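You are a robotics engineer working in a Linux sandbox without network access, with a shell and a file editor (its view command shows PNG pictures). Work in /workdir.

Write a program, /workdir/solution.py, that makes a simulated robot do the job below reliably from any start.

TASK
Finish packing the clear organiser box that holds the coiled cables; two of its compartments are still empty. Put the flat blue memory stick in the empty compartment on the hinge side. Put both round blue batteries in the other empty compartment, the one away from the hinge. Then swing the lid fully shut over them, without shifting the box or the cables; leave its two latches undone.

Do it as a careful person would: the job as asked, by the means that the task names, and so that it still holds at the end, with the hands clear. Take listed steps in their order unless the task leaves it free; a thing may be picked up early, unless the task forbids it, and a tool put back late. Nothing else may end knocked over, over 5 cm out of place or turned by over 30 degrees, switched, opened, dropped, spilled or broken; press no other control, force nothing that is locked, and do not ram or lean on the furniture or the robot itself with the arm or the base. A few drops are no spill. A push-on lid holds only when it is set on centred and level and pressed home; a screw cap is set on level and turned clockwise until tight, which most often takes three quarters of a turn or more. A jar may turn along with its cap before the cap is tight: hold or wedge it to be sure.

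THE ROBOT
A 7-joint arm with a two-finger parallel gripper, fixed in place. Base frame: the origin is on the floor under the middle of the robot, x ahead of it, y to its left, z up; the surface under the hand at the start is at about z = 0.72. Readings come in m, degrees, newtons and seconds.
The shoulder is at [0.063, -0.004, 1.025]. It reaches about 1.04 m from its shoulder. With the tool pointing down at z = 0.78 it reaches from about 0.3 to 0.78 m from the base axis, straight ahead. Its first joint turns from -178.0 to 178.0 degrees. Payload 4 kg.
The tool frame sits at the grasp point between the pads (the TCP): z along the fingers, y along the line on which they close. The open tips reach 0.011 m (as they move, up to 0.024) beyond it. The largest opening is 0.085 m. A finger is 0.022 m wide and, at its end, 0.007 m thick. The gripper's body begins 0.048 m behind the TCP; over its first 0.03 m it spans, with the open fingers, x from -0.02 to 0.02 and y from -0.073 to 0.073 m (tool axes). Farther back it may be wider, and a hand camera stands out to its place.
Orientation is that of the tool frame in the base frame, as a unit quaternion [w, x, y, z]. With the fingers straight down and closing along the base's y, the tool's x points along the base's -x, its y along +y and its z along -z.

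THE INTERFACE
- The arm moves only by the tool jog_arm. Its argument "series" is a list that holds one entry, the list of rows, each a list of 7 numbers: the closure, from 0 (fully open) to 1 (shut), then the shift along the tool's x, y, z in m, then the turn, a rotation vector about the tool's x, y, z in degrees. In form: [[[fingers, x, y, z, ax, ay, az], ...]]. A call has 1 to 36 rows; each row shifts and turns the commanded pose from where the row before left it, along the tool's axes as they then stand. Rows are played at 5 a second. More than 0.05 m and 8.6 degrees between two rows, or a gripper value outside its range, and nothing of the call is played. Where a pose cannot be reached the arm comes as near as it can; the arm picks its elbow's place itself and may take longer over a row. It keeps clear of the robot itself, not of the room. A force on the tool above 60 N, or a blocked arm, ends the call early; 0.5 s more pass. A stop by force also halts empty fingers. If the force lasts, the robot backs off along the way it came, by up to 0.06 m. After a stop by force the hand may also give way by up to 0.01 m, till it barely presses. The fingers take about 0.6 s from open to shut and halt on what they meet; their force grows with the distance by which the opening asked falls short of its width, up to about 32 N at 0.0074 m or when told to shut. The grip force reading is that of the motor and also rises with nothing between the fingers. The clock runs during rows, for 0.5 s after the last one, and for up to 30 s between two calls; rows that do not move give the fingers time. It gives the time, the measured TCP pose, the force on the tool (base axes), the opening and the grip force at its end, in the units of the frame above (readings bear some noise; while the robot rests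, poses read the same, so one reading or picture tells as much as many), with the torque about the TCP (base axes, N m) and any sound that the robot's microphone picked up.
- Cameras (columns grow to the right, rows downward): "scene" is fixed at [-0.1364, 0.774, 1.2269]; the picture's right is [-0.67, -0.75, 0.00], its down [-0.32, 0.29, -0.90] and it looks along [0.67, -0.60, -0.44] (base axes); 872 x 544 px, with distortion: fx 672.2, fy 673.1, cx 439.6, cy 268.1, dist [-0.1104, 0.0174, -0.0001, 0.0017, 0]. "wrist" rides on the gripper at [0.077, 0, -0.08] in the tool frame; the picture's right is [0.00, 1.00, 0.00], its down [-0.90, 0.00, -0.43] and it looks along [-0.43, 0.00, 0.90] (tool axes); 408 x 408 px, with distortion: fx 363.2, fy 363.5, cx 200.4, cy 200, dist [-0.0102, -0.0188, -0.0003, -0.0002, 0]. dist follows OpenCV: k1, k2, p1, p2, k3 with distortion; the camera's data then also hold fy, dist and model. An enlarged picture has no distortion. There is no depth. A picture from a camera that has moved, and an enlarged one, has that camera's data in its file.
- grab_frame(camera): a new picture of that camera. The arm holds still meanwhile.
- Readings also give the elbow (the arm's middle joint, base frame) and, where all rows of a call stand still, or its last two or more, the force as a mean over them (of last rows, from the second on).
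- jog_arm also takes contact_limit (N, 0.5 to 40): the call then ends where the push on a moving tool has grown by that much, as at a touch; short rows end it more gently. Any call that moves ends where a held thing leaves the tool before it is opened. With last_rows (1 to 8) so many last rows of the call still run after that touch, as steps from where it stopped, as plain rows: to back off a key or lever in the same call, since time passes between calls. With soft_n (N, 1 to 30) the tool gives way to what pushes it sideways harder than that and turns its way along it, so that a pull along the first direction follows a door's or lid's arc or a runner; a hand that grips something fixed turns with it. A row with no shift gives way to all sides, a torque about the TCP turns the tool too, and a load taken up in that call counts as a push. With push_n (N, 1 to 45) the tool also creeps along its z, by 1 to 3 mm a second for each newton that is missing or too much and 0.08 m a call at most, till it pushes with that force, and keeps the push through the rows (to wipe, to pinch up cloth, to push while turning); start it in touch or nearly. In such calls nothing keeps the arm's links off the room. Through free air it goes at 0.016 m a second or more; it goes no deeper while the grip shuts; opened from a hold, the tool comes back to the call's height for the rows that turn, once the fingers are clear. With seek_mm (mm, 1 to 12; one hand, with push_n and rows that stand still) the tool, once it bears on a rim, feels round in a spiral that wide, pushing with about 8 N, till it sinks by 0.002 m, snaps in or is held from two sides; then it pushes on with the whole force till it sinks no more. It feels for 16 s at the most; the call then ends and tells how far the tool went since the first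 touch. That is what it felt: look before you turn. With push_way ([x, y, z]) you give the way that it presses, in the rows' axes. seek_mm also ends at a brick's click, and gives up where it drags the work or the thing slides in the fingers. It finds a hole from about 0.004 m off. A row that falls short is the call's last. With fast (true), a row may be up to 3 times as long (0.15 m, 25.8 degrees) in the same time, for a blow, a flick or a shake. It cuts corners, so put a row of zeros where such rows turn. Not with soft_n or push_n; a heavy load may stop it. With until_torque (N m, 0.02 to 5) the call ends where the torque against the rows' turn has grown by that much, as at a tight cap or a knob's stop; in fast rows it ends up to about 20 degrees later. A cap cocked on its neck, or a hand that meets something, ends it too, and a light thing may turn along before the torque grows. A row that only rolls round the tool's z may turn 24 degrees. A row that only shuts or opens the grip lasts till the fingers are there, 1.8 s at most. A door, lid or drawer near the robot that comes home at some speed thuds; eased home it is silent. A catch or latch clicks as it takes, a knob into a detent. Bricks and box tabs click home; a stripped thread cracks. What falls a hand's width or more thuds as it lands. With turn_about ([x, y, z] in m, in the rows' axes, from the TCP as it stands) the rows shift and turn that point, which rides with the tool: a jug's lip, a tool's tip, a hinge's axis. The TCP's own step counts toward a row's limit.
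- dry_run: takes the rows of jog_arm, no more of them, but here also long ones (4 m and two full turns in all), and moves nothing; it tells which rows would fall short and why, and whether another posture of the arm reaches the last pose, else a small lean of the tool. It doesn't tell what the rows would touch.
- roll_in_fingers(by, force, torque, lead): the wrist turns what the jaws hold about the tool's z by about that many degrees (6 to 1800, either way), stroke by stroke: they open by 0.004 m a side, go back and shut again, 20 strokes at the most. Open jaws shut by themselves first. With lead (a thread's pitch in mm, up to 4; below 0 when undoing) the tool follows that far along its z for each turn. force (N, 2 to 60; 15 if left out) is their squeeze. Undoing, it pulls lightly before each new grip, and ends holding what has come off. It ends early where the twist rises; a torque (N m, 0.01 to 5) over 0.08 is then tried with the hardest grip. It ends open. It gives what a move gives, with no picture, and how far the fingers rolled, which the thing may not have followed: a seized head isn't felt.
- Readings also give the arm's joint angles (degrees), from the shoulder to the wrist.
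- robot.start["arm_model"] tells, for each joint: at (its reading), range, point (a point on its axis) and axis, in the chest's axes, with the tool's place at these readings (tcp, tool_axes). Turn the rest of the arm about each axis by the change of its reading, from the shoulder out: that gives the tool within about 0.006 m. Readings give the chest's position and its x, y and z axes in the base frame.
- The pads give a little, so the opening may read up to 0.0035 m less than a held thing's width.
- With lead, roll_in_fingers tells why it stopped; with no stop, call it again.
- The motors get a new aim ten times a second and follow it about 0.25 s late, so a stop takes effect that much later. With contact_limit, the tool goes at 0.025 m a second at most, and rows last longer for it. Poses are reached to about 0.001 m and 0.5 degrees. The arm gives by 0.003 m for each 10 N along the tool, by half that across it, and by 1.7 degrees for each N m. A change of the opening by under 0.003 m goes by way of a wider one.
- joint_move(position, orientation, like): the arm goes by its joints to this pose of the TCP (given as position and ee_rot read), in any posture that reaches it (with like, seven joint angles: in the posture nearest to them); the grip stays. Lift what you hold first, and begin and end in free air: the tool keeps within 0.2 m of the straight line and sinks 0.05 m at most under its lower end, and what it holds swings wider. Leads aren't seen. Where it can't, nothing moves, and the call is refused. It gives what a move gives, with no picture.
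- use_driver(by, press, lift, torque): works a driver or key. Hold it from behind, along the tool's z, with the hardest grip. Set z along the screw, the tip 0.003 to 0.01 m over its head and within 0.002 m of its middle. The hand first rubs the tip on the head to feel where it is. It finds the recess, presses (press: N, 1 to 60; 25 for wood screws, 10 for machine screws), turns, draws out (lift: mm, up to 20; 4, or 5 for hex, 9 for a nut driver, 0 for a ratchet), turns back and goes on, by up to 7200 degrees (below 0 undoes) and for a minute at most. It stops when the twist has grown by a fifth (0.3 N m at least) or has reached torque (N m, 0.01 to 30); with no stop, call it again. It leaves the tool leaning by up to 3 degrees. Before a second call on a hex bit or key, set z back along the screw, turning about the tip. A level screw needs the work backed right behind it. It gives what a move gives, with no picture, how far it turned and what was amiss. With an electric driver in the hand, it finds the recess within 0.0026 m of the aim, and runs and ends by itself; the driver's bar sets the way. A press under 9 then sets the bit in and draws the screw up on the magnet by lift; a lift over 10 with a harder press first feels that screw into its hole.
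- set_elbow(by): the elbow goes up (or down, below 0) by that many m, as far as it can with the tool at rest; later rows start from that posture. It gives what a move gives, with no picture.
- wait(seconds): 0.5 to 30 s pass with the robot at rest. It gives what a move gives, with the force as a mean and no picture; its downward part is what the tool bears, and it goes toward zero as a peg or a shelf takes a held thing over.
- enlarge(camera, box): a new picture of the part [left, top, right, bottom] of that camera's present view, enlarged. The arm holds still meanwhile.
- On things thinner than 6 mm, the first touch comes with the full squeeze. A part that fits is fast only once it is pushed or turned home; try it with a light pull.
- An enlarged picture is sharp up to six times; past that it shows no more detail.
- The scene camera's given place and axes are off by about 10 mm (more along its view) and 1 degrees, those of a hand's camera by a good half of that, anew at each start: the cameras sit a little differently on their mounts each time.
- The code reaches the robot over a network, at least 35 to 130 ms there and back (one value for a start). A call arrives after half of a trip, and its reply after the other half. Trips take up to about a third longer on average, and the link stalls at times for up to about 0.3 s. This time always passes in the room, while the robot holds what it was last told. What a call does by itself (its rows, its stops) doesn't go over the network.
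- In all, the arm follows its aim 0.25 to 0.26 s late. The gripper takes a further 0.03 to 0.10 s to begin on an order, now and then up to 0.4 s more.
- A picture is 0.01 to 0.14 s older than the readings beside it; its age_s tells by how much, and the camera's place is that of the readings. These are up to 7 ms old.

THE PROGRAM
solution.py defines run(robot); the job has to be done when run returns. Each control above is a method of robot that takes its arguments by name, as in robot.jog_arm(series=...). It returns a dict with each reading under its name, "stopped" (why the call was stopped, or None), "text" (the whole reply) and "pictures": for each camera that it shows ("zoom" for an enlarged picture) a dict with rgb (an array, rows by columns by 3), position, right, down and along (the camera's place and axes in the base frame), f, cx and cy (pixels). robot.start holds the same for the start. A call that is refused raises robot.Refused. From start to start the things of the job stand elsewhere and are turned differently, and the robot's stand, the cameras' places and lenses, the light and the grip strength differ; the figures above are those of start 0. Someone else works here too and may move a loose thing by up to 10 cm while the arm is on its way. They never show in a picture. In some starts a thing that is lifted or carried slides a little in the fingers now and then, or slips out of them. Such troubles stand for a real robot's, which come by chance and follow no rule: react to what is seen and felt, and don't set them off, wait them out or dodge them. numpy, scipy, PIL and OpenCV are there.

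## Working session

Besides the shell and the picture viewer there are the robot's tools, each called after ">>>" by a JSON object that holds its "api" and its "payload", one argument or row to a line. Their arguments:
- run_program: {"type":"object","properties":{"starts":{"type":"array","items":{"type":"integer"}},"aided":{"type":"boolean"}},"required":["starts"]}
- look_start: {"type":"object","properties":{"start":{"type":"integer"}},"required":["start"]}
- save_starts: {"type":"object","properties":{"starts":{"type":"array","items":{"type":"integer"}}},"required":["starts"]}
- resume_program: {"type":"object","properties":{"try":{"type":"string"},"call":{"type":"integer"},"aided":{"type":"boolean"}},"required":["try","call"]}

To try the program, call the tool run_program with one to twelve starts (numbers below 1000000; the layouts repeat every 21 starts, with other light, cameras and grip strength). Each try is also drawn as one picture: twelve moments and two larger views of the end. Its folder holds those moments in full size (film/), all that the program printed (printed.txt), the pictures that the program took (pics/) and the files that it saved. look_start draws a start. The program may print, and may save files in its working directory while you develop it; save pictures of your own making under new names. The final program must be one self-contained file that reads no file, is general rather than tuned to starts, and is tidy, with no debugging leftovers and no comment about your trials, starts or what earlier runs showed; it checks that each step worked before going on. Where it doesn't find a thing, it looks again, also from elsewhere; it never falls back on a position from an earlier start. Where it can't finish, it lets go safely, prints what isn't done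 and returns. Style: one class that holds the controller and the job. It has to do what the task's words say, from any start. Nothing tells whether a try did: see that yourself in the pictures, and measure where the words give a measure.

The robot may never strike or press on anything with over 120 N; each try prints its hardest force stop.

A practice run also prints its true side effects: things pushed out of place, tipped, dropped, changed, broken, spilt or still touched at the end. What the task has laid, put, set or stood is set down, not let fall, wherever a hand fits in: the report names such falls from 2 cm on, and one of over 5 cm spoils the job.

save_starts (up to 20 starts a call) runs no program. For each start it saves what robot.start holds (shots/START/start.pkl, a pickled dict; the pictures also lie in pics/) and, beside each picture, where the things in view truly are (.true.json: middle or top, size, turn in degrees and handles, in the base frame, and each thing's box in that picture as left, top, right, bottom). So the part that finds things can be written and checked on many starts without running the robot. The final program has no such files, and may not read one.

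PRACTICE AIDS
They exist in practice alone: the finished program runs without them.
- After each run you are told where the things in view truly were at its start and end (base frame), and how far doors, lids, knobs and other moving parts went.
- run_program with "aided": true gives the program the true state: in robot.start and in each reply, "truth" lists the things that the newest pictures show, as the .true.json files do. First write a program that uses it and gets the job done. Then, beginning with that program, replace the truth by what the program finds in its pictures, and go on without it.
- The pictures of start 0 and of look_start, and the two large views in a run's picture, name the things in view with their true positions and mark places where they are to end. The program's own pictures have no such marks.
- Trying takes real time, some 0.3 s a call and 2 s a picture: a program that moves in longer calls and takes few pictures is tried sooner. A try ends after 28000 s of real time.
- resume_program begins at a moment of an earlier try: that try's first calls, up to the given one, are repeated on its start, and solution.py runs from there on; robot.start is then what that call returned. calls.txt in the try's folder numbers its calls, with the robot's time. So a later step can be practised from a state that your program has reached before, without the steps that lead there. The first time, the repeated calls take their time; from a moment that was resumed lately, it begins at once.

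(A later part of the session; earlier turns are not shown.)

View /workdir/runs/021_start32/film.png

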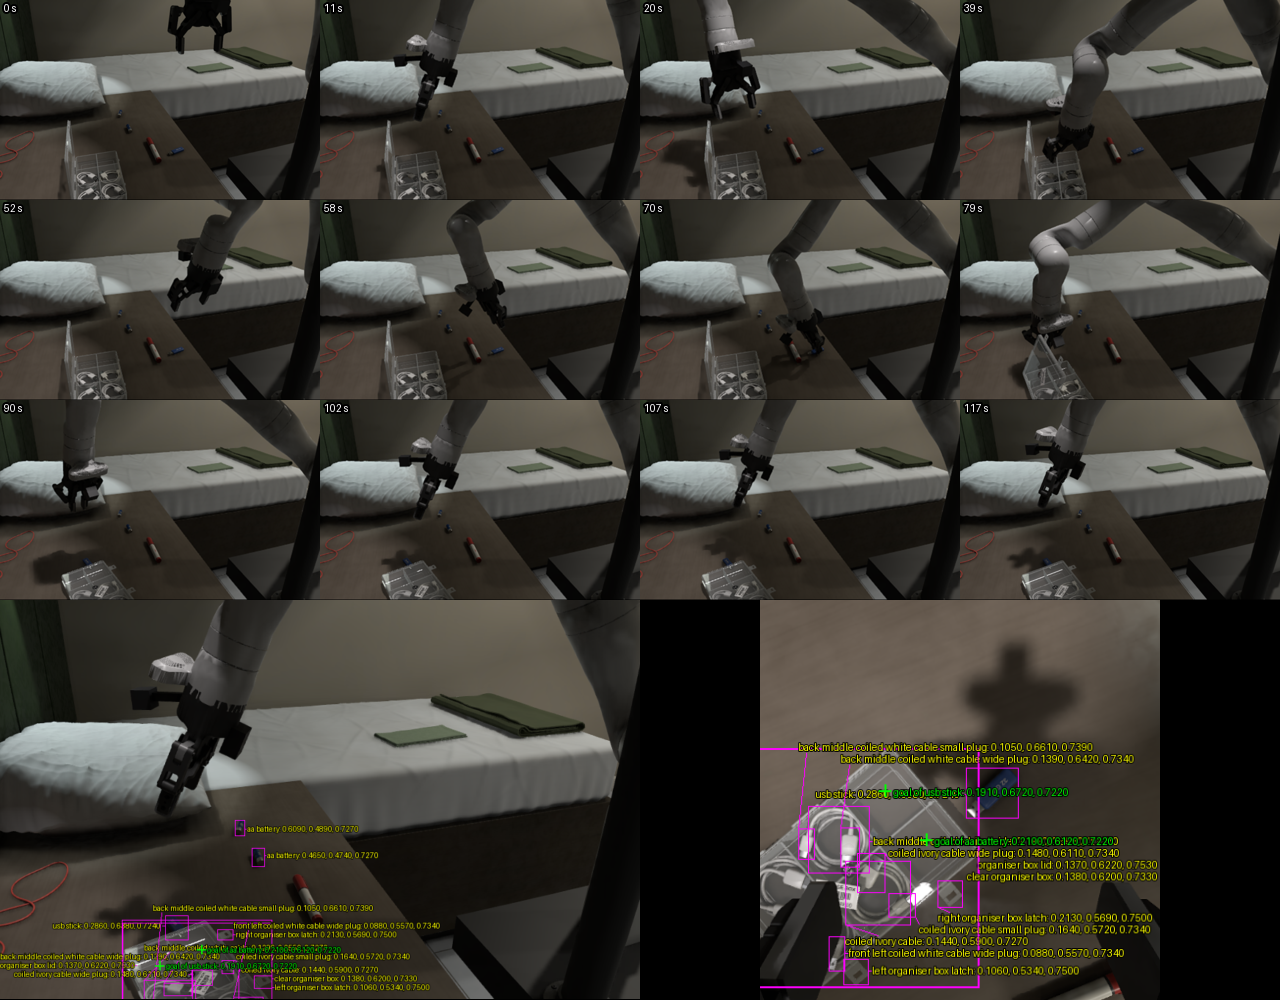

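```bash
cd /workdir; ls; ls dev; wc -l dev/main.py
```

```text
__pycache__
dev
pics
runs
shots
solution.py
start0
v
G.pkl
base.py
brief.sh
data.py
e1.py
e2.py
e3.py
e4.py
e5.py
e6.py
ed.py
hand.py
lay.py
lg.py
main.py
main_v1.py
main_v2.py
mk.sh
odd.py
ov.py
pre.py
res.sh
slides.py
t1.py
t2.py
t3.py
t4.py
tr.py
vis.py
vis2.py
wrap.py
x_drop.py
x_lid.py
1188 dev/main.py
```

```bash
cd /workdir; sed -n 1,420p dev/main.py
```

```text
"""Pack a memory stick and two batteries into the clear organiser box, then ease its lid shut.

Poses are 4 x 4 matrices; lengths are in metres and angles in degrees.
Box frame: origin on the table under the middle of the box, x along the hinge, y towards the hinge.
Thing frame: origin in the middle of the thing, x towards its metal end, z up.
"""
import itertools
from collections import namedtuple

import cv2
import numpy as np
from scipy.ndimage import gaussian_filter1d, map_coordinates
from scipy.optimize import least_squares
from scipy.spatial.transform import Rotation

ATTEMPTS = 20
TABLE_Z = 0.72
CRUISE = 0.215                                     # height of the TCP over the table that clears the open lid
CAMERA = np.array([0.077, 0, -0.08])               # the hand camera's place and direction in the tool's frame
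GAZE = np.array([-0.431, 0, 0.902])

RIM_X, RIM_Y, RIM_Z = 0.1006, 0.0631, 0.027        # middle lines of the box's rim
WEB_X, WEB_Z = 0.0338, 0.026                       # top of its dividers
FOOT_X, FOOT_Y, FOOT_Z = 0.0884, 0.0509, 0.001     # the thin ridge in its floor
FLOOR_Z = 0.002
COLUMNS = (-0.0668, 0.0, 0.0668)                   # middles of the compartments
ROWS = {"stick": 0.0314, "battery": -0.0314}
WANTED = {"stick": 1, "battery": 2}
CELL_X, CELL_Y = 0.0315, 0.030                     # half of a compartment's free width
HINGE_Y, LID_LENGTH, LID_THICKNESS, LATCH_LENGTH = 0.0657, 0.130, 0.007, 0.017

Shape = namedtuple("Shape", "kind length width height bevel metal")
SHAPES = (Shape("stick", 0.058, 0.018, 0.009, 0.003, 0.0135),
          Shape("stick", 0.058, 0.009, 0.018, 0.003, 0.0135),          # standing on its narrow edge
          Shape("battery", 0.050, 0.0143, 0.0143, 0.00715, 0.0115))
Thing = namedtuple("Thing", "shape pose")
Patch = namedtuple("Patch", "outline place")
Gaps = namedtuple("Gaps", "walls cables lid")
DIRECTIONS = np.stack([np.cos(np.arange(36) * np.pi / 18), np.sin(np.arange(36) * np.pi / 18)])


class Trouble(Exception):
    """The job cannot go on."""


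def pose(at=(0, 0, 0), yaw=0, pitch=0, roll=0):
    """A pose, or a stack of them, from a place and turns about z, then y, then x."""
    angles = np.stack(np.broadcast_arrays(yaw, pitch, roll), -1)
    spin = Rotation.from_euler("ZYX", angles, degrees=True).as_matrix()
    result = np.zeros(np.broadcast_shapes(spin.shape[:-2], np.shape(at)[:-1]) + (4, 4))
    result[..., :3, :3], result[..., :3, 3], result[..., 3, 3] = spin, at, 1
    return result


def hand_pose(at=(0, 0, 0), yaw=0, lean=0):
    """The tool pointing down with its camera side towards yaw, the fingertips leaning that way by lean."""
    return pose(at, yaw, -lean, 180)


def apply(frame, points):
    return points @ np.swapaxes(frame[..., :3, :3], -1, -2) + (frame[:3, 3] if frame.ndim == 2 else frame[:, None, :3, 3])


def shifted(frame, by):
    return pose(by) @ frame


def raised(frame, height):
    return shifted(frame, (0, 0, height))


def angle_between(first, second):
    return np.degrees(Rotation.from_matrix(first[:3, :3].T @ second[:3, :3]).magnitude())


def bearing(vector):
    return np.degrees(np.arctan2(vector[..., 1], vector[..., 0]))


def softened(errors):
    """Errors rescaled so that, when squared, large ones count only in proportion."""
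    return np.sign(errors) * np.sqrt(2 * np.hypot(1, errors) - 2)


def shortfall(gaps, wanted, unit):
    """A cost that grows with the square of the worst lack of clearance along the last axis."""
    return ((np.maximum(wanted - gaps, 0) / unit) ** 8).sum(-1) ** 0.25


class Packer:
    def __init__(self, robot):
        self.robot = robot
        self.take(robot.start)
        self.closure = 0.0
        self.mount = np.zeros(6)      # error of the hand camera's stated place and turn
        self.table = TABLE_Z
        self.box = None
        self.lid = 90.0
        self.column = None
        self.spots = []               # places where something blue was seen
        self.packed = {"stick": [], "battery": []}
        self.failed_grasps = []
        self.held = None              # the thing in the fingers, in the tool's frame
        self.source = None            # the tool's pose when it last took a thing from the table
        model = robot.start["arm_model"]
        joints = np.array(model["point"])
        self.shoulder = np.array(robot.start["chest position"]) + [*joints[0, :2], joints[1, 2]]
        self.links = np.linalg.norm(np.diff([joints[1], joints[3], joints[5], model["tcp"]], axis=0), axis=1)

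    # ------------------------------------------------------------------ moving the arm

    def take(self, reply):
        self.reading = reply
        self.tool = pose(reply["position"])
        self.tool[:3, :3] = Rotation.from_quat(np.roll(reply["ee_rot"], -1)).as_matrix()
        return reply

    def rows(self, poses, step, turn):
        rows, here = [], self.tool
        for goal in poses:
            move = np.linalg.inv(here) @ goal
            spin = Rotation.from_matrix(move[:3, :3]).as_rotvec(degrees=True)
            count = int(np.ceil(max(np.linalg.norm(move[:3, 3]) / step, np.linalg.norm(spin) / turn, 1)))
            for index in range(count):
                shift = Rotation.from_rotvec(-spin * index / count, degrees=True).apply(move[:3, 3] / count)
                rows.append([self.closure, *map(float, shift), *map(float, spin / count)])
            here = goal
        return rows

    def follow(self, poses, step=0.04, turn=8.0, rest=0, **options):
        """Moves through the poses; tells whether it got to the end without a stop."""
        rows = self.rows(poses, step, turn) + [[self.closure] + [0.0] * 6] * rest
        for first in range(0, len(rows), 36):
            if self.take(self.robot.jog_arm(series=[rows[first:first + 36]], **options))["stopped"]:
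                return False
        return True

    def settle(self, goal):
        for _ in range(3):
            if np.linalg.norm(goal[:3, 3] - self.tool[:3, 3]) < 0.0007:
                break
            self.follow([goal], 0.005, rest=1)

    def lower(self, goal, step=0.002, limit=3.0):
        """Goes to the goal in short stages, each from the measured pose; tells whether it touched something."""
        start = self.tool[:3, 3] - goal[:3, 3]
        stages = int(np.ceil(max(abs(start[2]) / (5 * step), 1)))
        return not all(self.follow([raised(goal, start[2] * (1 - stage / stages))], step, contact_limit=limit)
                       for stage in range(1, stages + 1))

    def grip(self, width):
        self.closure = float(np.clip(1 - width / 0.0852, 0, 1))
        self.follow([], rest=1)

    def wrist(self, poses):
        """Reach from shoulder to wrist, and the angles of the last two joints, with the elbow up."""
        upper, fore, hand = self.links
        side, along = poses[..., :3, 0], poses[..., :3, 2]
        arm = poses[..., :3, 3] - hand * along - self.shoulder
        reach = np.linalg.norm(arm, axis=-1)
        heading = np.arctan2(arm[..., 1], arm[..., 0])
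        slope = np.arcsin(arm[..., 2] / reach) - np.arccos(np.clip((fore ** 2 + reach ** 2 - upper ** 2) / (2 * fore * reach), -1, 1))
        forearm = np.stack([np.cos(slope) * np.cos(heading), np.cos(slope) * np.sin(heading), np.sin(slope)], -1)
        axis = np.cross(forearm, along)
        sign = np.where(axis[..., 1] * np.cos(heading) >= axis[..., 0] * np.sin(heading), 1, -1)
        bend = sign * np.arctan2(np.linalg.norm(axis, axis=-1), (forearm * along).sum(-1))
        axis = axis * sign[..., None]
        roll = np.arctan2((side * axis).sum(-1), (side * np.cross(along, axis)).sum(-1))
        return reach, np.degrees(bend), np.degrees(roll)

    def strain(self, poses):
        """A cost for poses near the ends of the arm's reach and joints, or with the wrist nearly straight."""
        reach, bend, roll = self.wrist(poses)
        full = self.links[0] + self.links[1]
        excess = ((reach - full + 0.03) / 0.012, (0.29 - reach) / 0.02, (np.abs(roll) - 150) / 12,
                  (bend - 100) / 8, np.minimum((25 - bend) / 15, 2.5))
        return sum(np.maximum(part, 0) ** 2 for part in excess)

    def attitude(self, frame, joint):
        """Heading from the shoulder, lean and roll of a pose; the roll is on the same turn as the last joint."""
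        heading = bearing(frame[:3, 3] - self.shoulder)
        spin = (pose(yaw=-heading) @ frame)[:3, :3]
        axis = np.cross([0, 0, -1], spin[:, 2])
        lean = axis / max(np.linalg.norm(axis), 1e-9) * np.arccos(np.clip(-spin[2, 2], -1, 1))
        roll = bearing(Rotation.from_rotvec(-lean).apply(spin[:, 0]))
        return np.r_[lean, roll + 360 * np.round((joint - roll) / 360)]

    def sweep(self, start, goal, step=0.035, turn=7.0):
        """Poses on the straight line between two poses, rolling the way round that the last joint allows."""
        joint = self.reading["joint angles"][6] if start is self.tool else self.wrist(start)[2]
        first, last = self.attitude(start, joint), self.attitude(goal, self.wrist(goal)[2])
        travel = goal[:3, 3] - start[:3, 3]
        swing = max(abs(last[3] - first[3]), angle_between(start, goal))
        share = np.linspace(0, 1, int(max(np.linalg.norm(travel) / step, swing / turn)) + 2)[1:, None]
        places, mix = start[:3, 3] + share * travel, first + share * (last - first)
        lean = pose(np.zeros_like(places))
        lean[:, :3, :3] = Rotation.from_rotvec(mix[:, :3]).as_matrix()
        heading = bearing(places - self.shoulder)
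        return pose(places, heading) @ lean @ hand_pose(yaw=mix[:, 3])

    def reachable(self, poses):
        chosen = [poses[index] for index in np.unique(np.linspace(0, len(poses) - 1, 36).round().astype(int))]
        try:
            return "fall short" not in self.robot.dry_run(series=[self.rows(chosen, 4.0, 360.0)])["text"]
        except self.robot.Refused:
            return False

    def cruising(self, frame):
        """The pose lifted clear of the open lid, and drawn in as far as the arm needs for that."""
        frame = raised(frame, max(self.table + CRUISE - frame[2, 3], 0))
        arm = frame[:3, 3] - self.links[2] * frame[:3, 2] - self.shoulder
        spare = np.sqrt(max((self.links[0] + self.links[1] - 0.02) ** 2 - arm[2] ** 2, 0)) / np.hypot(*arm[:2])
        return shifted(frame, [*(arm[:2] * min(spare - 1, 0)), 0])

    def flight(self, goal):
        """The way of the empty hand to the goal: up, across over the lid, and down."""
        up, over = self.cruising(self.tool), self.cruising(goal)
        if self.tool[2, 3] < up[2, 3] - 0.003:
            return [up, *self.sweep(up, over), goal]
        return [*self.sweep(self.tool, over), goal]

    def fly(self, goal):
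        if not self.follow(self.flight(goal), 0.049, 8.5, rest=2):
            raise Trouble("the arm was stopped on its way: " + self.reading["stopped"])
        if np.linalg.norm(goal[:3, 3] - self.tool[:3, 3]) > 0.015 or angle_between(goal, self.tool) > 4:
            self.unwind(goal)

    def unwind(self, goal):
        """Brings an arm that has run into a joint's end to the goal with its elbow up."""
        over = raised(self.cruising(goal), 0.06)
        _, bend, roll = self.wrist(over)
        heading = bearing(over[:3, 3] - self.shoulder)
        self.follow([raised(self.tool, max(over[2, 3] - self.tool[2, 3], 0))])
        self.take(self.robot.joint_move(position=over[:3, 3].tolist(),
                                        orientation=np.roll(Rotation.from_matrix(over[:3, :3]).as_quat(), 1).tolist(),
                                        like=[float(angle) for angle in (heading, 35, 0, 85, 0, bend, roll)]))
        self.follow([self.cruising(goal), goal], rest=2)

    # ------------------------------------------------------------------ cameras

    def picture(self, part=None):
        """A picture of the hand camera, or of a part of its view, placed by the tool's own reading."""
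        if part is None:
            pic = self.robot.grab_frame(camera="wrist")["pictures"]["wrist"]
        else:
            pic = self.robot.enlarge(camera="wrist", box=[int(edge) for edge in part])["pictures"]["zoom"]
        return dict(pic, position=apply(self.tool, CAMERA))

    def close_up(self, wide, points):
        """An enlarged picture of the part of the present view that holds the points."""
        pixels = self.project(wide, points)
        size = wide["rgb"].shape[0]
        half = np.clip(np.ptp(pixels, axis=0).max() / 2, size / 12, size / 2 - 4)
        middle = np.clip((pixels.max(0) + pixels.min(0)) / 2, half, size - half)
        return self.picture([*(middle - half), *(middle + half)])

    def camera(self, pic):
        axes = np.column_stack([pic["right"], pic["down"], pic["along"]])
        if pic.get("fixed"):
            return pic["position"], axes
        return pic["position"] + axes @ self.mount[:3], axes @ Rotation.from_rotvec(self.mount[3:]).as_matrix()

    def project(self, pic, points):
        origin, axes = self.camera(pic)
        local = (points - origin) @ axes
        x, y = np.moveaxis(local[..., :2] / np.maximum(local[..., 2:], 1e-3), -1, 0)
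        if "dist" in pic:
            k1, k2, p1, p2, _ = pic["dist"]
            r = np.minimum(x * x + y * y, 1.0)
            k = 1 + k1 * r + k2 * r * r
            x, y = x * k + 2 * p1 * x * y + p2 * (r + 2 * x * x), y * k + p1 * (r + 2 * y * y) + 2 * p2 * x * y
        return np.stack([pic["f"] * x + pic["cx"], pic.get("fy", pic["f"]) * y + pic["cy"]], -1)

    def on_plane(self, pic, pixels, height):
        origin, axes = self.camera(pic)
        flat = (np.reshape(pixels, (-1, 2)) - [pic["cx"], pic["cy"]]) / [pic["f"], pic.get("fy", pic["f"])]
        if "dist" in pic and len(flat):
            flat = cv2.undistortPoints(flat[:, None], np.eye(3), np.array(pic["dist"], float))[:, 0]
        rays = np.column_stack([flat, np.ones(len(flat))]) @ axes.T
        return origin + rays * ((height - origin[2]) / np.minimum(rays[:, 2], -1e-3))[:, None]

    def sample(self, pic, image, points):
        """The image's values where the points show, and whether they are in view."""
        pixels = self.project(pic, points).astype(np.float32)
        grid = pixels.reshape(-1, pixels.shape[-2], 2)
        values = cv2.remap(image, grid[..., 0], grid[..., 1], cv2.INTER_LINEAR, borderMode=cv2.BORDER_REPLICATE)
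        return values.reshape(pixels.shape[:-1]), np.all((pixels > 1) & (pixels < np.array(image.shape[::-1]) - 2), -1)

    def region(self, pic, points):
        mask = np.zeros(pic["rgb"].shape[:2], np.uint8)
        cv2.fillConvexPoly(mask, cv2.convexHull(self.project(pic, points).clip(-5000, 5000).round().astype(np.int32)), 1)
        return mask > 0

    @staticmethod
    def shade(pic):
        return np.log(pic["rgb"].astype(np.float32).mean(2) + 12)

    @staticmethod
    def corners(low, high):
        return np.array(list(itertools.product(*zip(low, high))))

    @staticmethod
    def grid(reach, cell):
        ticks = np.arange(-reach, reach, cell)
        return np.stack([*np.meshgrid(ticks, ticks), np.zeros((len(ticks), len(ticks)))], -1)

    def viewpoint(self, target, distance, roll, lean):
        """The tool's pose from which the hand camera has the target in the middle of its picture."""
        frame = hand_pose(target, bearing(target - self.shoulder) + roll, lean)
        return frame @ pose(-CAMERA - distance * GAZE)

    def look_down(self, target, height=0.325):
        """Puts the hand camera straight over the target."""
        heading = bearing(target - self.shoulder)
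        rolls, leans = np.array(list(itertools.product(range(-135, 136, 45), (25.5, 14.0)))).T
        options = hand_pose([*target[:2], self.table + height], heading + rolls, leans) @ pose(-CAMERA)
        cost = self.strain(options) + np.abs(rolls - self.reading["joint angles"][6]) / 400 + (leans < 20) * 0.3
        cost += shortfall(self.gaps(apply(options, self.hand(0.085))).lid, 0.03, 0.01)
        if cost.min() > 8:
            return False
        self.fly(options[np.argmin(cost)])
        return True

    # ------------------------------------------------------------------ finding the box

    def match_box(self, pic, centre, reach, yaws, heights, cell):
        """Searches the picture for the grid of the box's rim and dividers; gives a score up to 1 and a pose."""
        shade, plane, gap = self.shade(pic), self.grid(reach, cell), max(2, round(0.003 / cell))
        best = (0.0, None)
        for height, yaw in itertools.product(heights, yaws):
            points = apply(pose([*centre[:2], self.table + RIM_Z + height], yaw), plane)
            top, seen = self.sample(pic, shade, points)
            score = 0
            for axis, half, places in ((0, RIM_X, (-RIM_Y, 0, RIM_Y)), (1, RIM_Y, (-RIM_X, -WEB_X, WEB_X, RIM_X))):
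                smooth = gaussian_filter1d(top, 0.004 / cell, 1 - axis)
                ridge = np.tanh((smooth - (np.roll(smooth, gap, axis) + np.roll(smooth, -gap, axis)) / 2) / 0.08) * seen
                size = 2 * round(0.92 * half / cell) + 1
                line = cv2.blur(ridge, (1, size) if axis else (size, 1), borderType=cv2.BORDER_CONSTANT)
                line = np.sqrt(np.maximum(line, 0) + 0.01)
                line = (line + cv2.dilate(line, np.ones((1, 3) if axis else (3, 1)))) / 2
                score = score + sum(np.roll(line, -round(place / cell), axis) for place in places) / 7
            at = np.unravel_index(np.argmax(score), score.shape)
            if score[at] > best[0]:
                best = (float(score[at]), pose(points[at] - [0, 0, RIM_Z], yaw))
        return best

    def find_lines(self, pic, box, window):
        """Points on the box's thin bright lines: their pixels, and rows of x, y, z, crossing axis and width."""
        lines = []
        for y, z, half, width in ((RIM_Y, RIM_Z, RIM_X, 0.0022), (0, WEB_Z, RIM_X, 0.0017), (FOOT_Y, FOOT_Z, FOOT_X, 0.0014)):
            lines += [(x, side, z, 1, width) for side in {-y, y} for x in np.linspace(0.012 - half, half - 0.012, 24)]
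        for x, z, half, width in ((RIM_X, RIM_Z, RIM_Y, 0.0022), (WEB_X, WEB_Z, RIM_Y, 0.0017), (FOOT_X, FOOT_Z, FOOT_Y, 0.0014)):
            lines += [(side, y, z, 0, width) for side in (-x, x) for y in np.linspace(0.012 - half, half - 0.012, 16)]
        lines, step = np.array(lines), 0.0002
        across, along = np.eye(3)[lines[:, 3].astype(int)], np.eye(3)[1 - lines[:, 3].astype(int)]
        offsets = np.arange(-40, 41) * step
        local = (lines[:, None, None, :3] + across[:, None, None] * offsets[:, None, None]
                 + along[:, None, None] * np.linspace(-0.0035, 0.0035, 9)[:, None])
        values, seen = self.sample(pic, self.shade(pic), apply(box, local))
        profile = gaussian_filter1d(values.mean(2), 1.5, 1)
        index, gap = np.arange(len(offsets)), np.round(lines[:, 4:] / step).astype(int)
        ridge = np.minimum(*(profile - np.take_along_axis(profile, np.clip(index + side * gap, 0, index[-1]), 1) for side in (-1, 1)))
        ridge = np.where(np.abs(offsets) <= window, ridge, -1)
        found = offsets[np.argmax(ridge, 1)]
        good = (ridge.max(1) > 0.035) & seen.all((1, 2)) & (np.abs(found) < window - step)
        return self.project(pic, apply(box, lines[:, :3] + across * found[:, None]))[good], lines[good]

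    def line_errors(self, pic, pixels, lines, box):
        local = apply(np.linalg.inv(box), self.on_plane(pic, pixels, box[2, 3] + lines[:, 2]))
        return (local - lines[:, :3])[np.arange(len(lines)), lines[:, 3].astype(int)]

    def fit_box(self, pics, guesses, calibrate):
        """Fits the box's pose, and with calibrate the camera's mount too; gives it and the marks that agree."""
        start = shifted(guesses[0], (0, 0, self.table - guesses[0][2, 3]))
        spread = np.array([0.02, 0.02, 0.002, 5] + [0.006, 0.006, 0.008, 0.012, 0.012, 0.012] * calibrate)
        state = np.r_[np.zeros(4), self.mount][:len(spread)] / spread

        def unpack(state):
            values = state * spread
            if calibrate:
                self.mount = values[4:]
            return start @ pose(values[:3], values[3])

        def misfit(state):
            box = unpack(state)
            return np.concatenate([self.line_errors(pic, *mark, box) for pic, mark in zip(pics, marks)])

        for window in (0.003, 0.002, 0.0014):
            marks = [self.find_lines(pic, guess, window) for pic, guess in zip(pics, guesses)]
            state = least_squares(lambda state: np.r_[softened(misfit(state) / 0.0004) / 4, state], state).x
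            guesses = [unpack(state)] * len(pics)
        return guesses[0], np.concatenate([lines for _, lines in marks])[np.abs(misfit(state)) < 0.0005]

    def refresh_box(self, pic):
        """Corrects the box's pose from one picture; tells whether the box is still about where it was."""
        box, lines = self.fit_box([pic], [self.box], False)
        if min((lines[:, 3] == axis).sum() for axis in (0, 1)) < 14:
            return False
        self.box = box
        return True

    def box_in_place(self, pic):
        """Tells whether a picture from any angle shows the box about where it was."""
        return len(self.fit_box([pic], [self.box], False)[1]) >= 18

    def lid_frame(self, box, angle):
        """Origin in the middle of the hinge, y from the lid's free edge to the hinge, z out of its top."""
        return box @ pose((0, HINGE_Y, RIM_Z), roll=-angle)

    def find_lid(self, pics, box):
        """How clearly the outline of a raised lid shows at the box's hinge side, and at what angle."""
        angles = np.arange(66.0, 140.0)
        outline = np.array([(x, 0.001 - LID_LENGTH, 0.001) for x in np.linspace(-0.09, 0.09, 30)]
                           + [(x, -y, 0.001) for x in (-RIM_X, RIM_X) for y in np.linspace(0.02, 0.12, 25)])
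        points = apply(self.lid_frame(box, angles), outline)
        total, count = 0, 0
        for pic in pics:
            ridge = cv2.morphologyEx(cv2.GaussianBlur(self.shade(pic), (0, 0), 0.8), cv2.MORPH_TOPHAT, np.ones((9, 9)))
            values, seen = self.sample(pic, np.tanh(ridge / 0.12), points)
            total, count = total + (values * seen).sum(1), count + seen.sum(1)
```

```bash
cd /workdir; sed -n 420,800p dev/main.py
```

```text
            total, count = total + (values * seen).sum(1), count + seen.sum(1)
        score = total / (count + 20)
        return float(score.max() - np.median(score)), float(angles[np.argmax(score)])

    def empty_column(self, pics):
        """The middle of the pair of compartments with the plainest floors."""
        cells = np.array([[(x, y, 0.008) for y in ROWS.values()] for x in COLUMNS])
        points = apply(self.box, cells[:, :, None, None] + self.grid(0.018, 0.001))
        busy = np.median([self.sample(pic, self.shade(pic), points)[0].std((2, 3)) for pic in pics], 0)
        return COLUMNS[int(np.argmin(busy.sum(1)))]

    def measure_box(self, guess, overview):
        """Looks at a supposed box from all round; calibrates the camera on it and finds its hinge side."""
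        pics, guesses = [], []
        views = [(0, 22), (60, 5), (130, 12), (-60, 12), (-130, 0)]
        for roll, lean in views:
            self.fly(self.viewpoint(guess[:3, 3] + [0, 0, 0.02], 0.315, roll, lean))
            pic = self.picture((20, 20, 388, 388))
            yaw = bearing(guess[:3, 0])
            if not pics:
                score, found = self.match_box(pic, guess[:3, 3], 0.22, yaw + np.arange(-6, 7, 2), (-0.01, 0, 0.01), 0.002)
                if score < 0.68:
                    return False
                guess, yaw = raised(found, self.table - found[2, 3]), bearing(found[:3, 0])
            score, found = self.match_box(pic, guess[:3, 3], 0.14, yaw + np.arange(-2, 3), np.arange(-0.024, 0.025, 0.006), 0.001)
            if score > 0.75:
                pics.append(pic)
                guesses.append(found)
        if len(pics) < 4:
            return False
        box, lines = self.fit_box(pics, guesses, True)
        if len(lines) < 80 * len(pics):
            return False
        sides = [box, box @ pose(yaw=180)]
        lids = [self.find_lid(pics + overview, side) for side in sides]
        side = int(lids[1] > lids[0])
        self.box, self.lid, self.table = sides[side], lids[side][1], box[2, 3]
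        if self.column is None:
            self.column = self.empty_column(pics)
        if self.look_down(apply(self.box, np.array([self.column * 0.8, -0.015, 0])), 0.185):
            pics.append(self.picture((20, 20, 388, 388)))
            self.box, _ = self.fit_box(pics, [self.box] * len(pics), True)
            self.table = self.box[2, 3]
        return True

    def survey(self, radii=(0.58,)):
        """Yields pictures of the table from high up, beginning where blue things show to the scene camera."""
        self.grip(1)
        self.note_spots(dict(self.robot.grab_frame(camera="scene")["pictures"]["scene"], fixed=True))
        seen = np.mean(self.spots, 0) if self.spots else self.tool[:3, 3]
        middle = bearing(seen - self.shoulder)
        for radius, offset in itertools.product(radii, (0, 30, 60, -30, -60, 90, -90)):
            if abs(middle + offset) < 112:
                target = apply(pose([*self.shoulder[:2], self.table], middle + offset), np.array([radius, 0, 0]))
                self.fly(self.viewpoint(target, 0.53, 0, 25.5))
                pic = self.picture()
                self.note_spots(pic)
                yield target, pic

    def find_box(self):
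        for target, pic in self.survey((0.58, 0.45, 0.68)):
            score, guess = self.match_box(pic, target, 0.36, np.arange(-90, 90, 2.5), (0,), 0.002)
            if score > 0.62 and self.measure_box(guess, [pic]):
                return
        raise Trouble("the box was not found")

    # ------------------------------------------------------------------ finding the blue things

    @staticmethod
    def surface(shape, blue_only=False):
        """Points on a thing, or on its blue part, in the thing's frame."""
        ring = np.column_stack([np.cos(np.arange(16) * np.pi / 8), np.sin(np.arange(16) * np.pi / 8)])
        ring = np.sign(ring.round(6)) * (np.array([shape.width, shape.height]) / 2 - shape.bevel) + ring * shape.bevel
        tail, neck, tip = -shape.length / 2, shape.length / 2 - shape.metal, shape.length / 2
        if shape.kind == "stick":
            slices = [(tail, 0.7), (tail + 0.0027, 1), (neck - 0.0027, 1), (neck, 0.7), (tip, 0.7)]
        else:
            slices = [(tail + 0.0003, 1), (neck, 1), (tip, 1)]
        return np.array([(x, *point * size) for x, size in slices[:len(slices) - blue_only] for point in ring])

    def body(self, thing, scale=1.0):
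        return apply(thing.pose, self.surface(thing.shape) * scale)

    @staticmethod
    def blue(pic):
        """Where the picture is clearly bluer than the table."""
        red, _, blue = cv2.split(cv2.GaussianBlur(pic["rgb"].astype(np.float32), (0, 0), 0.8))
        red = red * np.percentile((blue + 1) / (red + 1), 30)
        return (blue - red) / (blue + red + 12) > (0.3 if pic.get("fixed") else 0.2)

    @staticmethod
    def blobs(mask, pixel):
        """The pixels of each patch in a mask; pixel is the size of one pixel in metres."""
        def kernel(size):
            return np.ones((round(size / pixel) | 1,) * 2, np.uint8)

        mask = cv2.morphologyEx(mask.astype(np.uint8), cv2.MORPH_OPEN, kernel(0.001))
        count, labels = cv2.connectedComponents(cv2.dilate(mask, kernel(0.003)))
        labels = labels * mask
        sizes = np.bincount(labels.ravel(), minlength=count) * pixel ** 2
        return [np.argwhere(labels == label)[:, ::-1].astype(np.float32) for label in range(1, count) if sizes[label] > 3e-5]

    @staticmethod
    def halves(pixels):
        """Parts the pixels of two things that lie side by side."""
        def cut(angle):
            side = (pixels - pixels.mean(0)) @ (np.cos(angle), np.sin(angle)) > 0
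            return pixels[side], pixels[~side]

        return min(map(cut, np.radians(np.arange(0, 180, 2))), key=lambda parts: sum(min(cv2.minAreaRect(part)[1]) for part in parts))

    def patches(self, pic, within=True):
        """The blue patches of about a thing's size: their outlines and their middles on the table."""
        found, pixel = [], (self.camera(pic)[0][2] - self.table) / pic["f"]
        for blob in self.blobs(self.blue(pic) & within, pixel):
            for part in self.halves(blob) if 0.026 < min(cv2.minAreaRect(blob)[1]) * pixel < 0.05 else [blob]:
                outline = cv2.convexHull(part)[:, 0]
                flat = self.on_plane(pic, outline, self.table + 0.007)
                if len(part) * pixel ** 2 > 8e-5 and 1.5e-4 < cv2.contourArea(flat[:, :2].astype(np.float32)) < 3e-3:
                    found.append(Patch(outline, (flat.max(0) + flat.min(0)) / 2))
        return found

    def behind_lid(self, pic, points):
        """Tells whether the picture shows any of the points through the lid, which washes colours out."""
        return self.box is not None and self.gaps(np.linspace(self.camera(pic)[0], points, 100).reshape(-1, 3)).lid.min() < 0.002

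    def note_spots(self, pic):
        """Notes where the picture shows something blue, and forgets the places that it shows to be bare."""
        if not pic.get("fixed"):
            self.spots = [spot for spot in self.spots if self.behind_lid(pic, spot)
                          or np.abs((self.project(pic, spot) - (204, 150)) / (150, 100)).max() > 1]
        for _, place in self.patches(pic):
            if 0.25 < np.hypot(*(place - self.shoulder)[:2]) < 0.93:
                self.spots = [spot for spot in self.spots if np.linalg.norm(spot - place) > 0.012] + [place]

    def outline_errors(self, pic, outline, thing, ends=None):
        """How far the blue part of a thing overshoots an outline: all round, or at these ends of its middle line."""
        eye, points = apply(np.linalg.inv(thing.pose), self.camera(pic)[0]), self.surface(thing.shape, True)
        if thing.shape.kind == "battery":
            points = points[points[:, 1] > -1e-6]
            points[:, 0] -= 0.004 * np.sign(points[:, 0]) * (points[:, 1] < 0.004)       # the grazing flanks show no blue
            points = apply(pose(roll=bearing(eye[1:])), points)
        if ends is not None:
            points = points[(np.abs(points[:, 1]) < 0.003) & ((points[:, 0] < 0) | (points[:, 2] * eye[2] > 0))]
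        model, directions = self.project(pic, apply(thing.pose, points)), DIRECTIONS if ends is None else ends
        return ((model @ directions).max(0) - (outline @ directions).max(0)) * np.linalg.norm(eye) / pic["f"]

    def fit_thing(self, views, start, spread, ends=None):
        """Fits a thing to its outlines; spread is how far x, y, z, yaw, pitch and roll may stray from the start."""
        def unpack(state):
            values = state * spread
            return Thing(start.shape, start.pose @ pose(values[:3], *values[3:]))

        def misfit(state):
            return np.concatenate([self.outline_errors(*view, unpack(state), ends) for view in views])

        state = least_squares(lambda state: np.r_[softened(misfit(state) / 0.0005) / 2, state], np.zeros(6)).x
        return unpack(state), float(np.sqrt(np.mean(misfit(state) ** 2)))

    def metal_shows(self, pic, thing):
        """How strongly a bright strip shows where the thing has its metal end."""
        neck = thing.shape.length / 2 - thing.shape.metal
        x, y = np.meshgrid(np.linspace(neck + 0.002, neck + 0.009, 20), np.linspace(-0.0095, 0.0095, 48))
        values, _ = self.sample(pic, self.shade(pic), apply(thing.pose, np.stack([x, y, np.full_like(x, 0.002)], -1)))
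        profile = gaussian_filter1d(values.reshape(48, 4, 5).mean(2), 1, 0)
        ground = np.maximum(np.minimum.accumulate(profile), np.minimum.accumulate(profile[::-1])[::-1])
        return (profile - ground)[8:40].mean()

    def identify(self, views, tolerance):
        """The thing that the outlines in two pictures belong to, lying flat or propped up, or None."""
        fits = []
        ground = self.table + FLOOR_Z * self.in_box(self.on_plane(*views[0], self.table + 0.007).mean(0))
        for shape in SHAPES:
            flat = self.on_plane(*views[0], ground + shape.height / 2)
            middle, sides, yaw = cv2.minAreaRect((flat[:, :2] * 1000).astype(np.float32))
            frame = pose([*np.divide(middle, 1000), flat[0, 2]], yaw + 90 * (sides[1] > sides[0])) @ pose((shape.metal / 2, 0, 0))
            thing, misfit = self.fit_thing(views, Thing(shape, frame), (0.02, 0.02, 0.0003, 30, 0.3, 0))
            fits.append((misfit + 0.0003 * (shape.height > shape.width), thing))
        if min(misfit for misfit, _ in fits) > 0.0009:
            for flat_misfit, flat in fits[:]:
                thing, misfit = self.fit_thing(views, flat, (0.02, 0.02, 0.01, 30, 8, 10 * (flat.shape.kind == "stick")))
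                if misfit < 0.6 * flat_misfit and thing.pose[2, 3] > flat.pose[2, 3] + 0.004:
                    fits.append((misfit + 0.0004, thing))
        misfit, thing = min(fits, key=lambda fit: fit[0])
        return self.right_way_round(thing, [pic for pic, _ in views]) if misfit < tolerance else None

    def right_way_round(self, thing, pics):
        """The thing with its metal end on the side where metal shows and no wall of the box is in the way."""
        def likelihood(option):
            end = (option.shape.length / 2 - np.linspace(0.004, option.shape.metal, 8))[:, None] * (1, 0, 0)
            blocked = self.gaps(apply(option.pose, end)).walls.min() < -0.0005
            return sum(self.metal_shows(pic, option) for pic in pics) - blocked

        return max(thing, Thing(thing.shape, thing.pose @ pose((-thing.shape.metal, 0, 0), 180)), key=likelihood)

    def stereo(self, target, reach):
        """Two close-ups of the target from places along the hinge's direction, and the last wide picture."""
        pics = []
        points = target + self.grid(reach * 1.01, reach * 0.5).reshape(-1, 3)
        for index in range(2):
            if index:
                away = self.box[:3, 0] * np.sign((target - self.camera(wide)[0]) @ self.box[:3, 0])
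                self.follow([shifted(self.tool, 0.07 * away)], rest=2)
            wide = self.picture()
            pics.append(self.close_up(wide, points))
        return pics, wide

    @staticmethod
    def nearest(patches, place):
        return min(patches, key=lambda patch: np.linalg.norm(patch.place - place))

    def inspect(self, spot):
        """Looks closely at the blue thing nearest to a spot; gives it and a wide picture round it."""
        self.grip(1)
        for _ in range(3):
            inward = self.box[:3, 0] * np.sign((self.shoulder - spot) @ self.box[:3, 0])
            if not self.look_down(spot - 0.035 * inward):
                break
            wide = self.picture()
            self.note_spots(wide)
            loose = [patch for patch in self.patches(wide) if not self.is_packed(patch.place)]
            if not loose:
                break
            previous, spot = spot, self.nearest(loose, spot).place
            if np.linalg.norm(spot - previous) > 0.025:
                continue
            pics, wide = self.stereo(spot, 0.04)
            views = [(pic, self.nearest(patches, spot).outline) for pic in pics if (patches := self.patches(pic))]
            thing = self.identify(views, 0.002) if len(views) == 2 else None
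            if thing:
                return thing, wide
        return None, None

    def is_packed(self, place):
        return any(self.gap_to(thing, place) < 0.003 for things in self.packed.values() for thing in things)

    def lies_well(self, thing):
        """Tells whether a thing lies in its own compartment, all below the rim."""
        x, y, z = apply(np.linalg.inv(self.box), self.body(thing)).T
        return (np.abs(x - self.column).max() < CELL_X + 0.005 and np.abs(y - ROWS[thing.shape.kind]).max() < CELL_Y + 0.005
                and z.max() < RIM_Z)

    def seek(self, kind):
        """Finds a thing of this kind that is not packed yet."""
        others = []

        def nearby():
            while (spots := [spot for spot in self.spots if not self.is_packed(spot)
                             and all(np.linalg.norm((spot - other)[:2]) > 0.018 for other in others)]):
                spot = min(spots, key=lambda spot: np.linalg.norm(spot - self.tool[:3, 3]))
                thing, wide = self.inspect(spot)
                if thing and thing.shape.kind == kind:
                    return thing, wide
                others.extend([spot, thing.pose[:3, 3]] if thing else [spot])
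            return None

        found = nearby()
        for radii in ((0.58,), (0.7, 0.42)):
            if found is None:
                others.clear()
                found = next(filter(None, (nearby() for _ in self.survey(radii))), None)
        if found is None:
            raise Trouble(f"no further {kind} was found")
        return found

    def take_stock(self):
        """Looks into the two compartments and notes what lies properly in each."""
        self.grip(1)
        for attempt in range(2):
            target = apply(self.box, np.array([self.column, 0, 0.008]))
            self.look_down(target - 0.035 * self.box[:3, 0])
            pics, wide = self.stereo(target, 0.062)
            if self.refresh_box(wide) or attempt:
                break
            if not self.measure_box(self.box, []):
                self.find_box()
        self.note_spots(wide)
        for kind, row in ROWS.items():
            cell = apply(self.box, self.corners((self.column - CELL_X - 0.002, row - CELL_Y - 0.001, 0.008),
                                                (self.column + CELL_X + 0.002, row + CELL_Y + 0.001, 0.008)))
            first, second = (self.patches(pic, self.region(pic, cell)) for pic in pics)
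            things = [self.identify([(pics[0], patch.outline), (pics[1], self.nearest(second, patch.place).outline)], 0.003)
                      for patch in first if second]
            self.packed[kind] = [thing for thing in things if thing and thing.shape.kind == kind and self.lies_well(thing)]

    # ------------------------------------------------------------------ clearances

    @staticmethod
    def tip(width):
        """How far the fingertips reach beyond the TCP at this opening."""
        return np.sqrt(0.0575 ** 2 - (width / 2 - 0.0057) ** 2) - 0.0332

    def hand(self, width):
        """Points on the outside of the hand at this opening, in the tool's frame."""
        half, tip = width / 2, self.tip(width)
        pad = [(0.011, half, 0), (0.011, half + 0.0065, 0), (0.011, half + 0.0065, 0.037), (0.014, half + 0.012, 0.04),
               (0.0175, half + 0.013, 0.062), (0.02, 0.022, 0.115)]
        back = [(0, half + 0.0065, 0), (0.009, half + 0.0115, 0.0065), (0.009, half + 0.013, 0.01), (0.009, half + 0.013, 0.037),
                (0.009, half + 0.03, 0.045), (0.007, 0.066, 0.092), (0.012, 0.042, 0.11)]
        points = [point for chain in (pad, back) for a, b in zip(chain, chain[1:])
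                  for point in np.linspace(a, b, 2 + int(np.linalg.norm(np.subtract(a, b)) / 0.008))[:-1]]
        fingers = [(x * i, y * j, tip - height) for x, y, height in points for i in (-1, 1) for j in (-1, 1)]
        body = [(radius * np.cos(a), radius * np.sin(a), z) for radius, z in ((0.038, -0.094), (0.04, -0.14), (0.047, -0.2))
                for a in np.arange(16) * np.pi / 8]
        block = self.corners((-0.054, -0.018, -0.126), (-0.033, 0.018, -0.084))
        camera = [(x, y, z) for x, z in ((0.087, -0.085), (0.097, -0.107), (0.064, -0.096), (0.05, -0.105)) for y in (-0.013, 0.013)]
        bracket = self.corners((0.04, -0.046, -0.164), (0.079, 0.046, -0.141))
        return np.vstack([fingers, body, block, camera, bracket])

    @staticmethod
    def distance(*excess):
        """Signed distance to a block, from how far a point lies beyond its faces along each axis."""
        return np.sqrt(sum(np.maximum(part, 0) ** 2 for part in excess)) + np.minimum(np.maximum.reduce(excess), 0)

    def gaps(self, points):
        """Distances of points to the box's walls, to the room that its cables may take up, and to its lid."""
        x, y, z = np.moveaxis(apply(np.linalg.inv(self.box), points), -1, 0)
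        outside = np.maximum(np.abs(x) - RIM_X, np.abs(y) - RIM_Y) - 0.0015
        inside = np.minimum(CELL_X - np.minimum(np.abs(x), np.abs(np.abs(x) - COLUMNS[2])), CELL_Y - np.abs(np.abs(y) - ROWS["stick"]))
        walls = self.distance(np.maximum(outside, inside), z - RIM_Z)
        cables = self.distance(np.maximum(outside + 0.003, CELL_X + 0.003 - np.abs(x - self.column)), z - RIM_Z - 0.008)
        x, y, z = np.moveaxis(apply(np.linalg.inv(self.lid_frame(self.box, self.lid)), points), -1, 0)
        length = (LID_LENGTH + LATCH_LENGTH) / 2
        lid = self.distance(np.abs(x) - RIM_X - 0.0015, np.abs(y + length) - length,
                            np.abs(z - LID_THICKNESS / 2) - LID_THICKNESS / 2 - 0.001)
        return Gaps(walls, cables, lid)

    def crowding(self, points):
        walls, cables, lid = self.gaps(points)
        return shortfall(np.minimum(walls, cables), 0.0045, 0.002) + shortfall(lid, 0.011, 0.004)

    def collides(self, points, margin=0.001):
        walls, _, lid = self.gaps(points)
        return min(walls.min(), lid.min(), points[..., 2].min() - self.table + 0.003) < margin

    def in_box(self, place):
        return bool((np.abs(apply(np.linalg.inv(self.box), place)[:2]) < (RIM_X, RIM_Y)).all())

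    def gap_to(self, thing, points):
        x, y, z = np.moveaxis(apply(np.linalg.inv(thing.pose), points), -1, 0)
        return self.distance(np.abs(x) - thing.shape.length / 2, np.hypot(y, z) - thing.shape.width / 2)

    def clutter(self, pic, thing):
        """A cost for hand points near what lies round a thing: low things of colour, and tall bright bedding."""
        rgb, cell, reach = cv2.blur(pic["rgb"].astype(np.float32), (3, 3)), 0.002, 0.16
        middle = np.array([*thing.pose[:2, 3], self.table])
        plane = middle + self.grid(reach, cell)
        wood = np.median(self.sample(pic, rgb[..., 2].copy(), middle + self.grid(0.045, cell))[0])
        bright = rgb[..., 2] > 1.9 * wood + 10
        box = np.vstack([apply(self.box, self.corners((-0.105, -0.07, 0), (0.105, 0.075, RIM_Z))),
                         apply(self.lid_frame(self.box, self.lid), self.corners((-0.105, -0.15, 0), (0.105, 0, 0.008)))])
        bright &= ~self.region(pic, box)
        small = bright | self.blue(pic) | (rgb[..., 0] > 2 * rgb[..., 1] + 10)
        small &= ~self.region(pic, self.body(thing, (1.12, 1.3, 1)))
        low, seen = self.sample(pic, small.astype(np.float32), plane + [0, 0, 0.009])
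        free = cv2.distanceTransform(((low < 0.5) | ~seen).astype(np.uint8), cv2.DIST_L2, 5).clip(0, 100) * cell
        tall, _ = self.sample(pic, bright.astype(np.float32), plane + [0, 0, 0.055])
        tall = cv2.morphologyEx((tall > 0.5).astype(np.uint8), cv2.MORPH_OPEN, np.ones((15, 15), np.uint8))
        depth = cv2.distanceTransform(cv2.dilate(tall, np.ones((7, 7), np.uint8)), cv2.DIST_L2, 5).clip(0, 100) * cell
        bedding = np.where(depth > 0, np.minimum(0.06 + 0.9 * depth, 0.19), -1)

        def cost(points):
            local = points - middle
            where = np.moveaxis((local[..., 1::-1] + reach) / cell, -1, 0)
            gaps = self.distance(map_coordinates(free, where, order=1, mode="nearest"), local[..., 2] - 0.02)
            heads = local[..., 2] - map_coordinates(bedding, where, order=0, mode="nearest")
            return np.minimum(shortfall(gaps, 0.005, 0.004), 2) + np.tanh(shortfall(heads, 0.012, 0.03)) * 2

        return cost

    # ------------------------------------------------------------------ planning

    def plan_release(self, held, start):
        """The cost and the tool's pose of the best way to lay a held thing in its compartment."""
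        shape, in_hand = held
        kind, row = shape.kind, ROWS[shape.kind]
        body, hand = self.body(held), self.hand(shape.width + 0.004)
        rest = self.box[2, 3] + FLOOR_Z

        def rate(states):
            x, y, rise, yaw, pitch, roll = states.T
```

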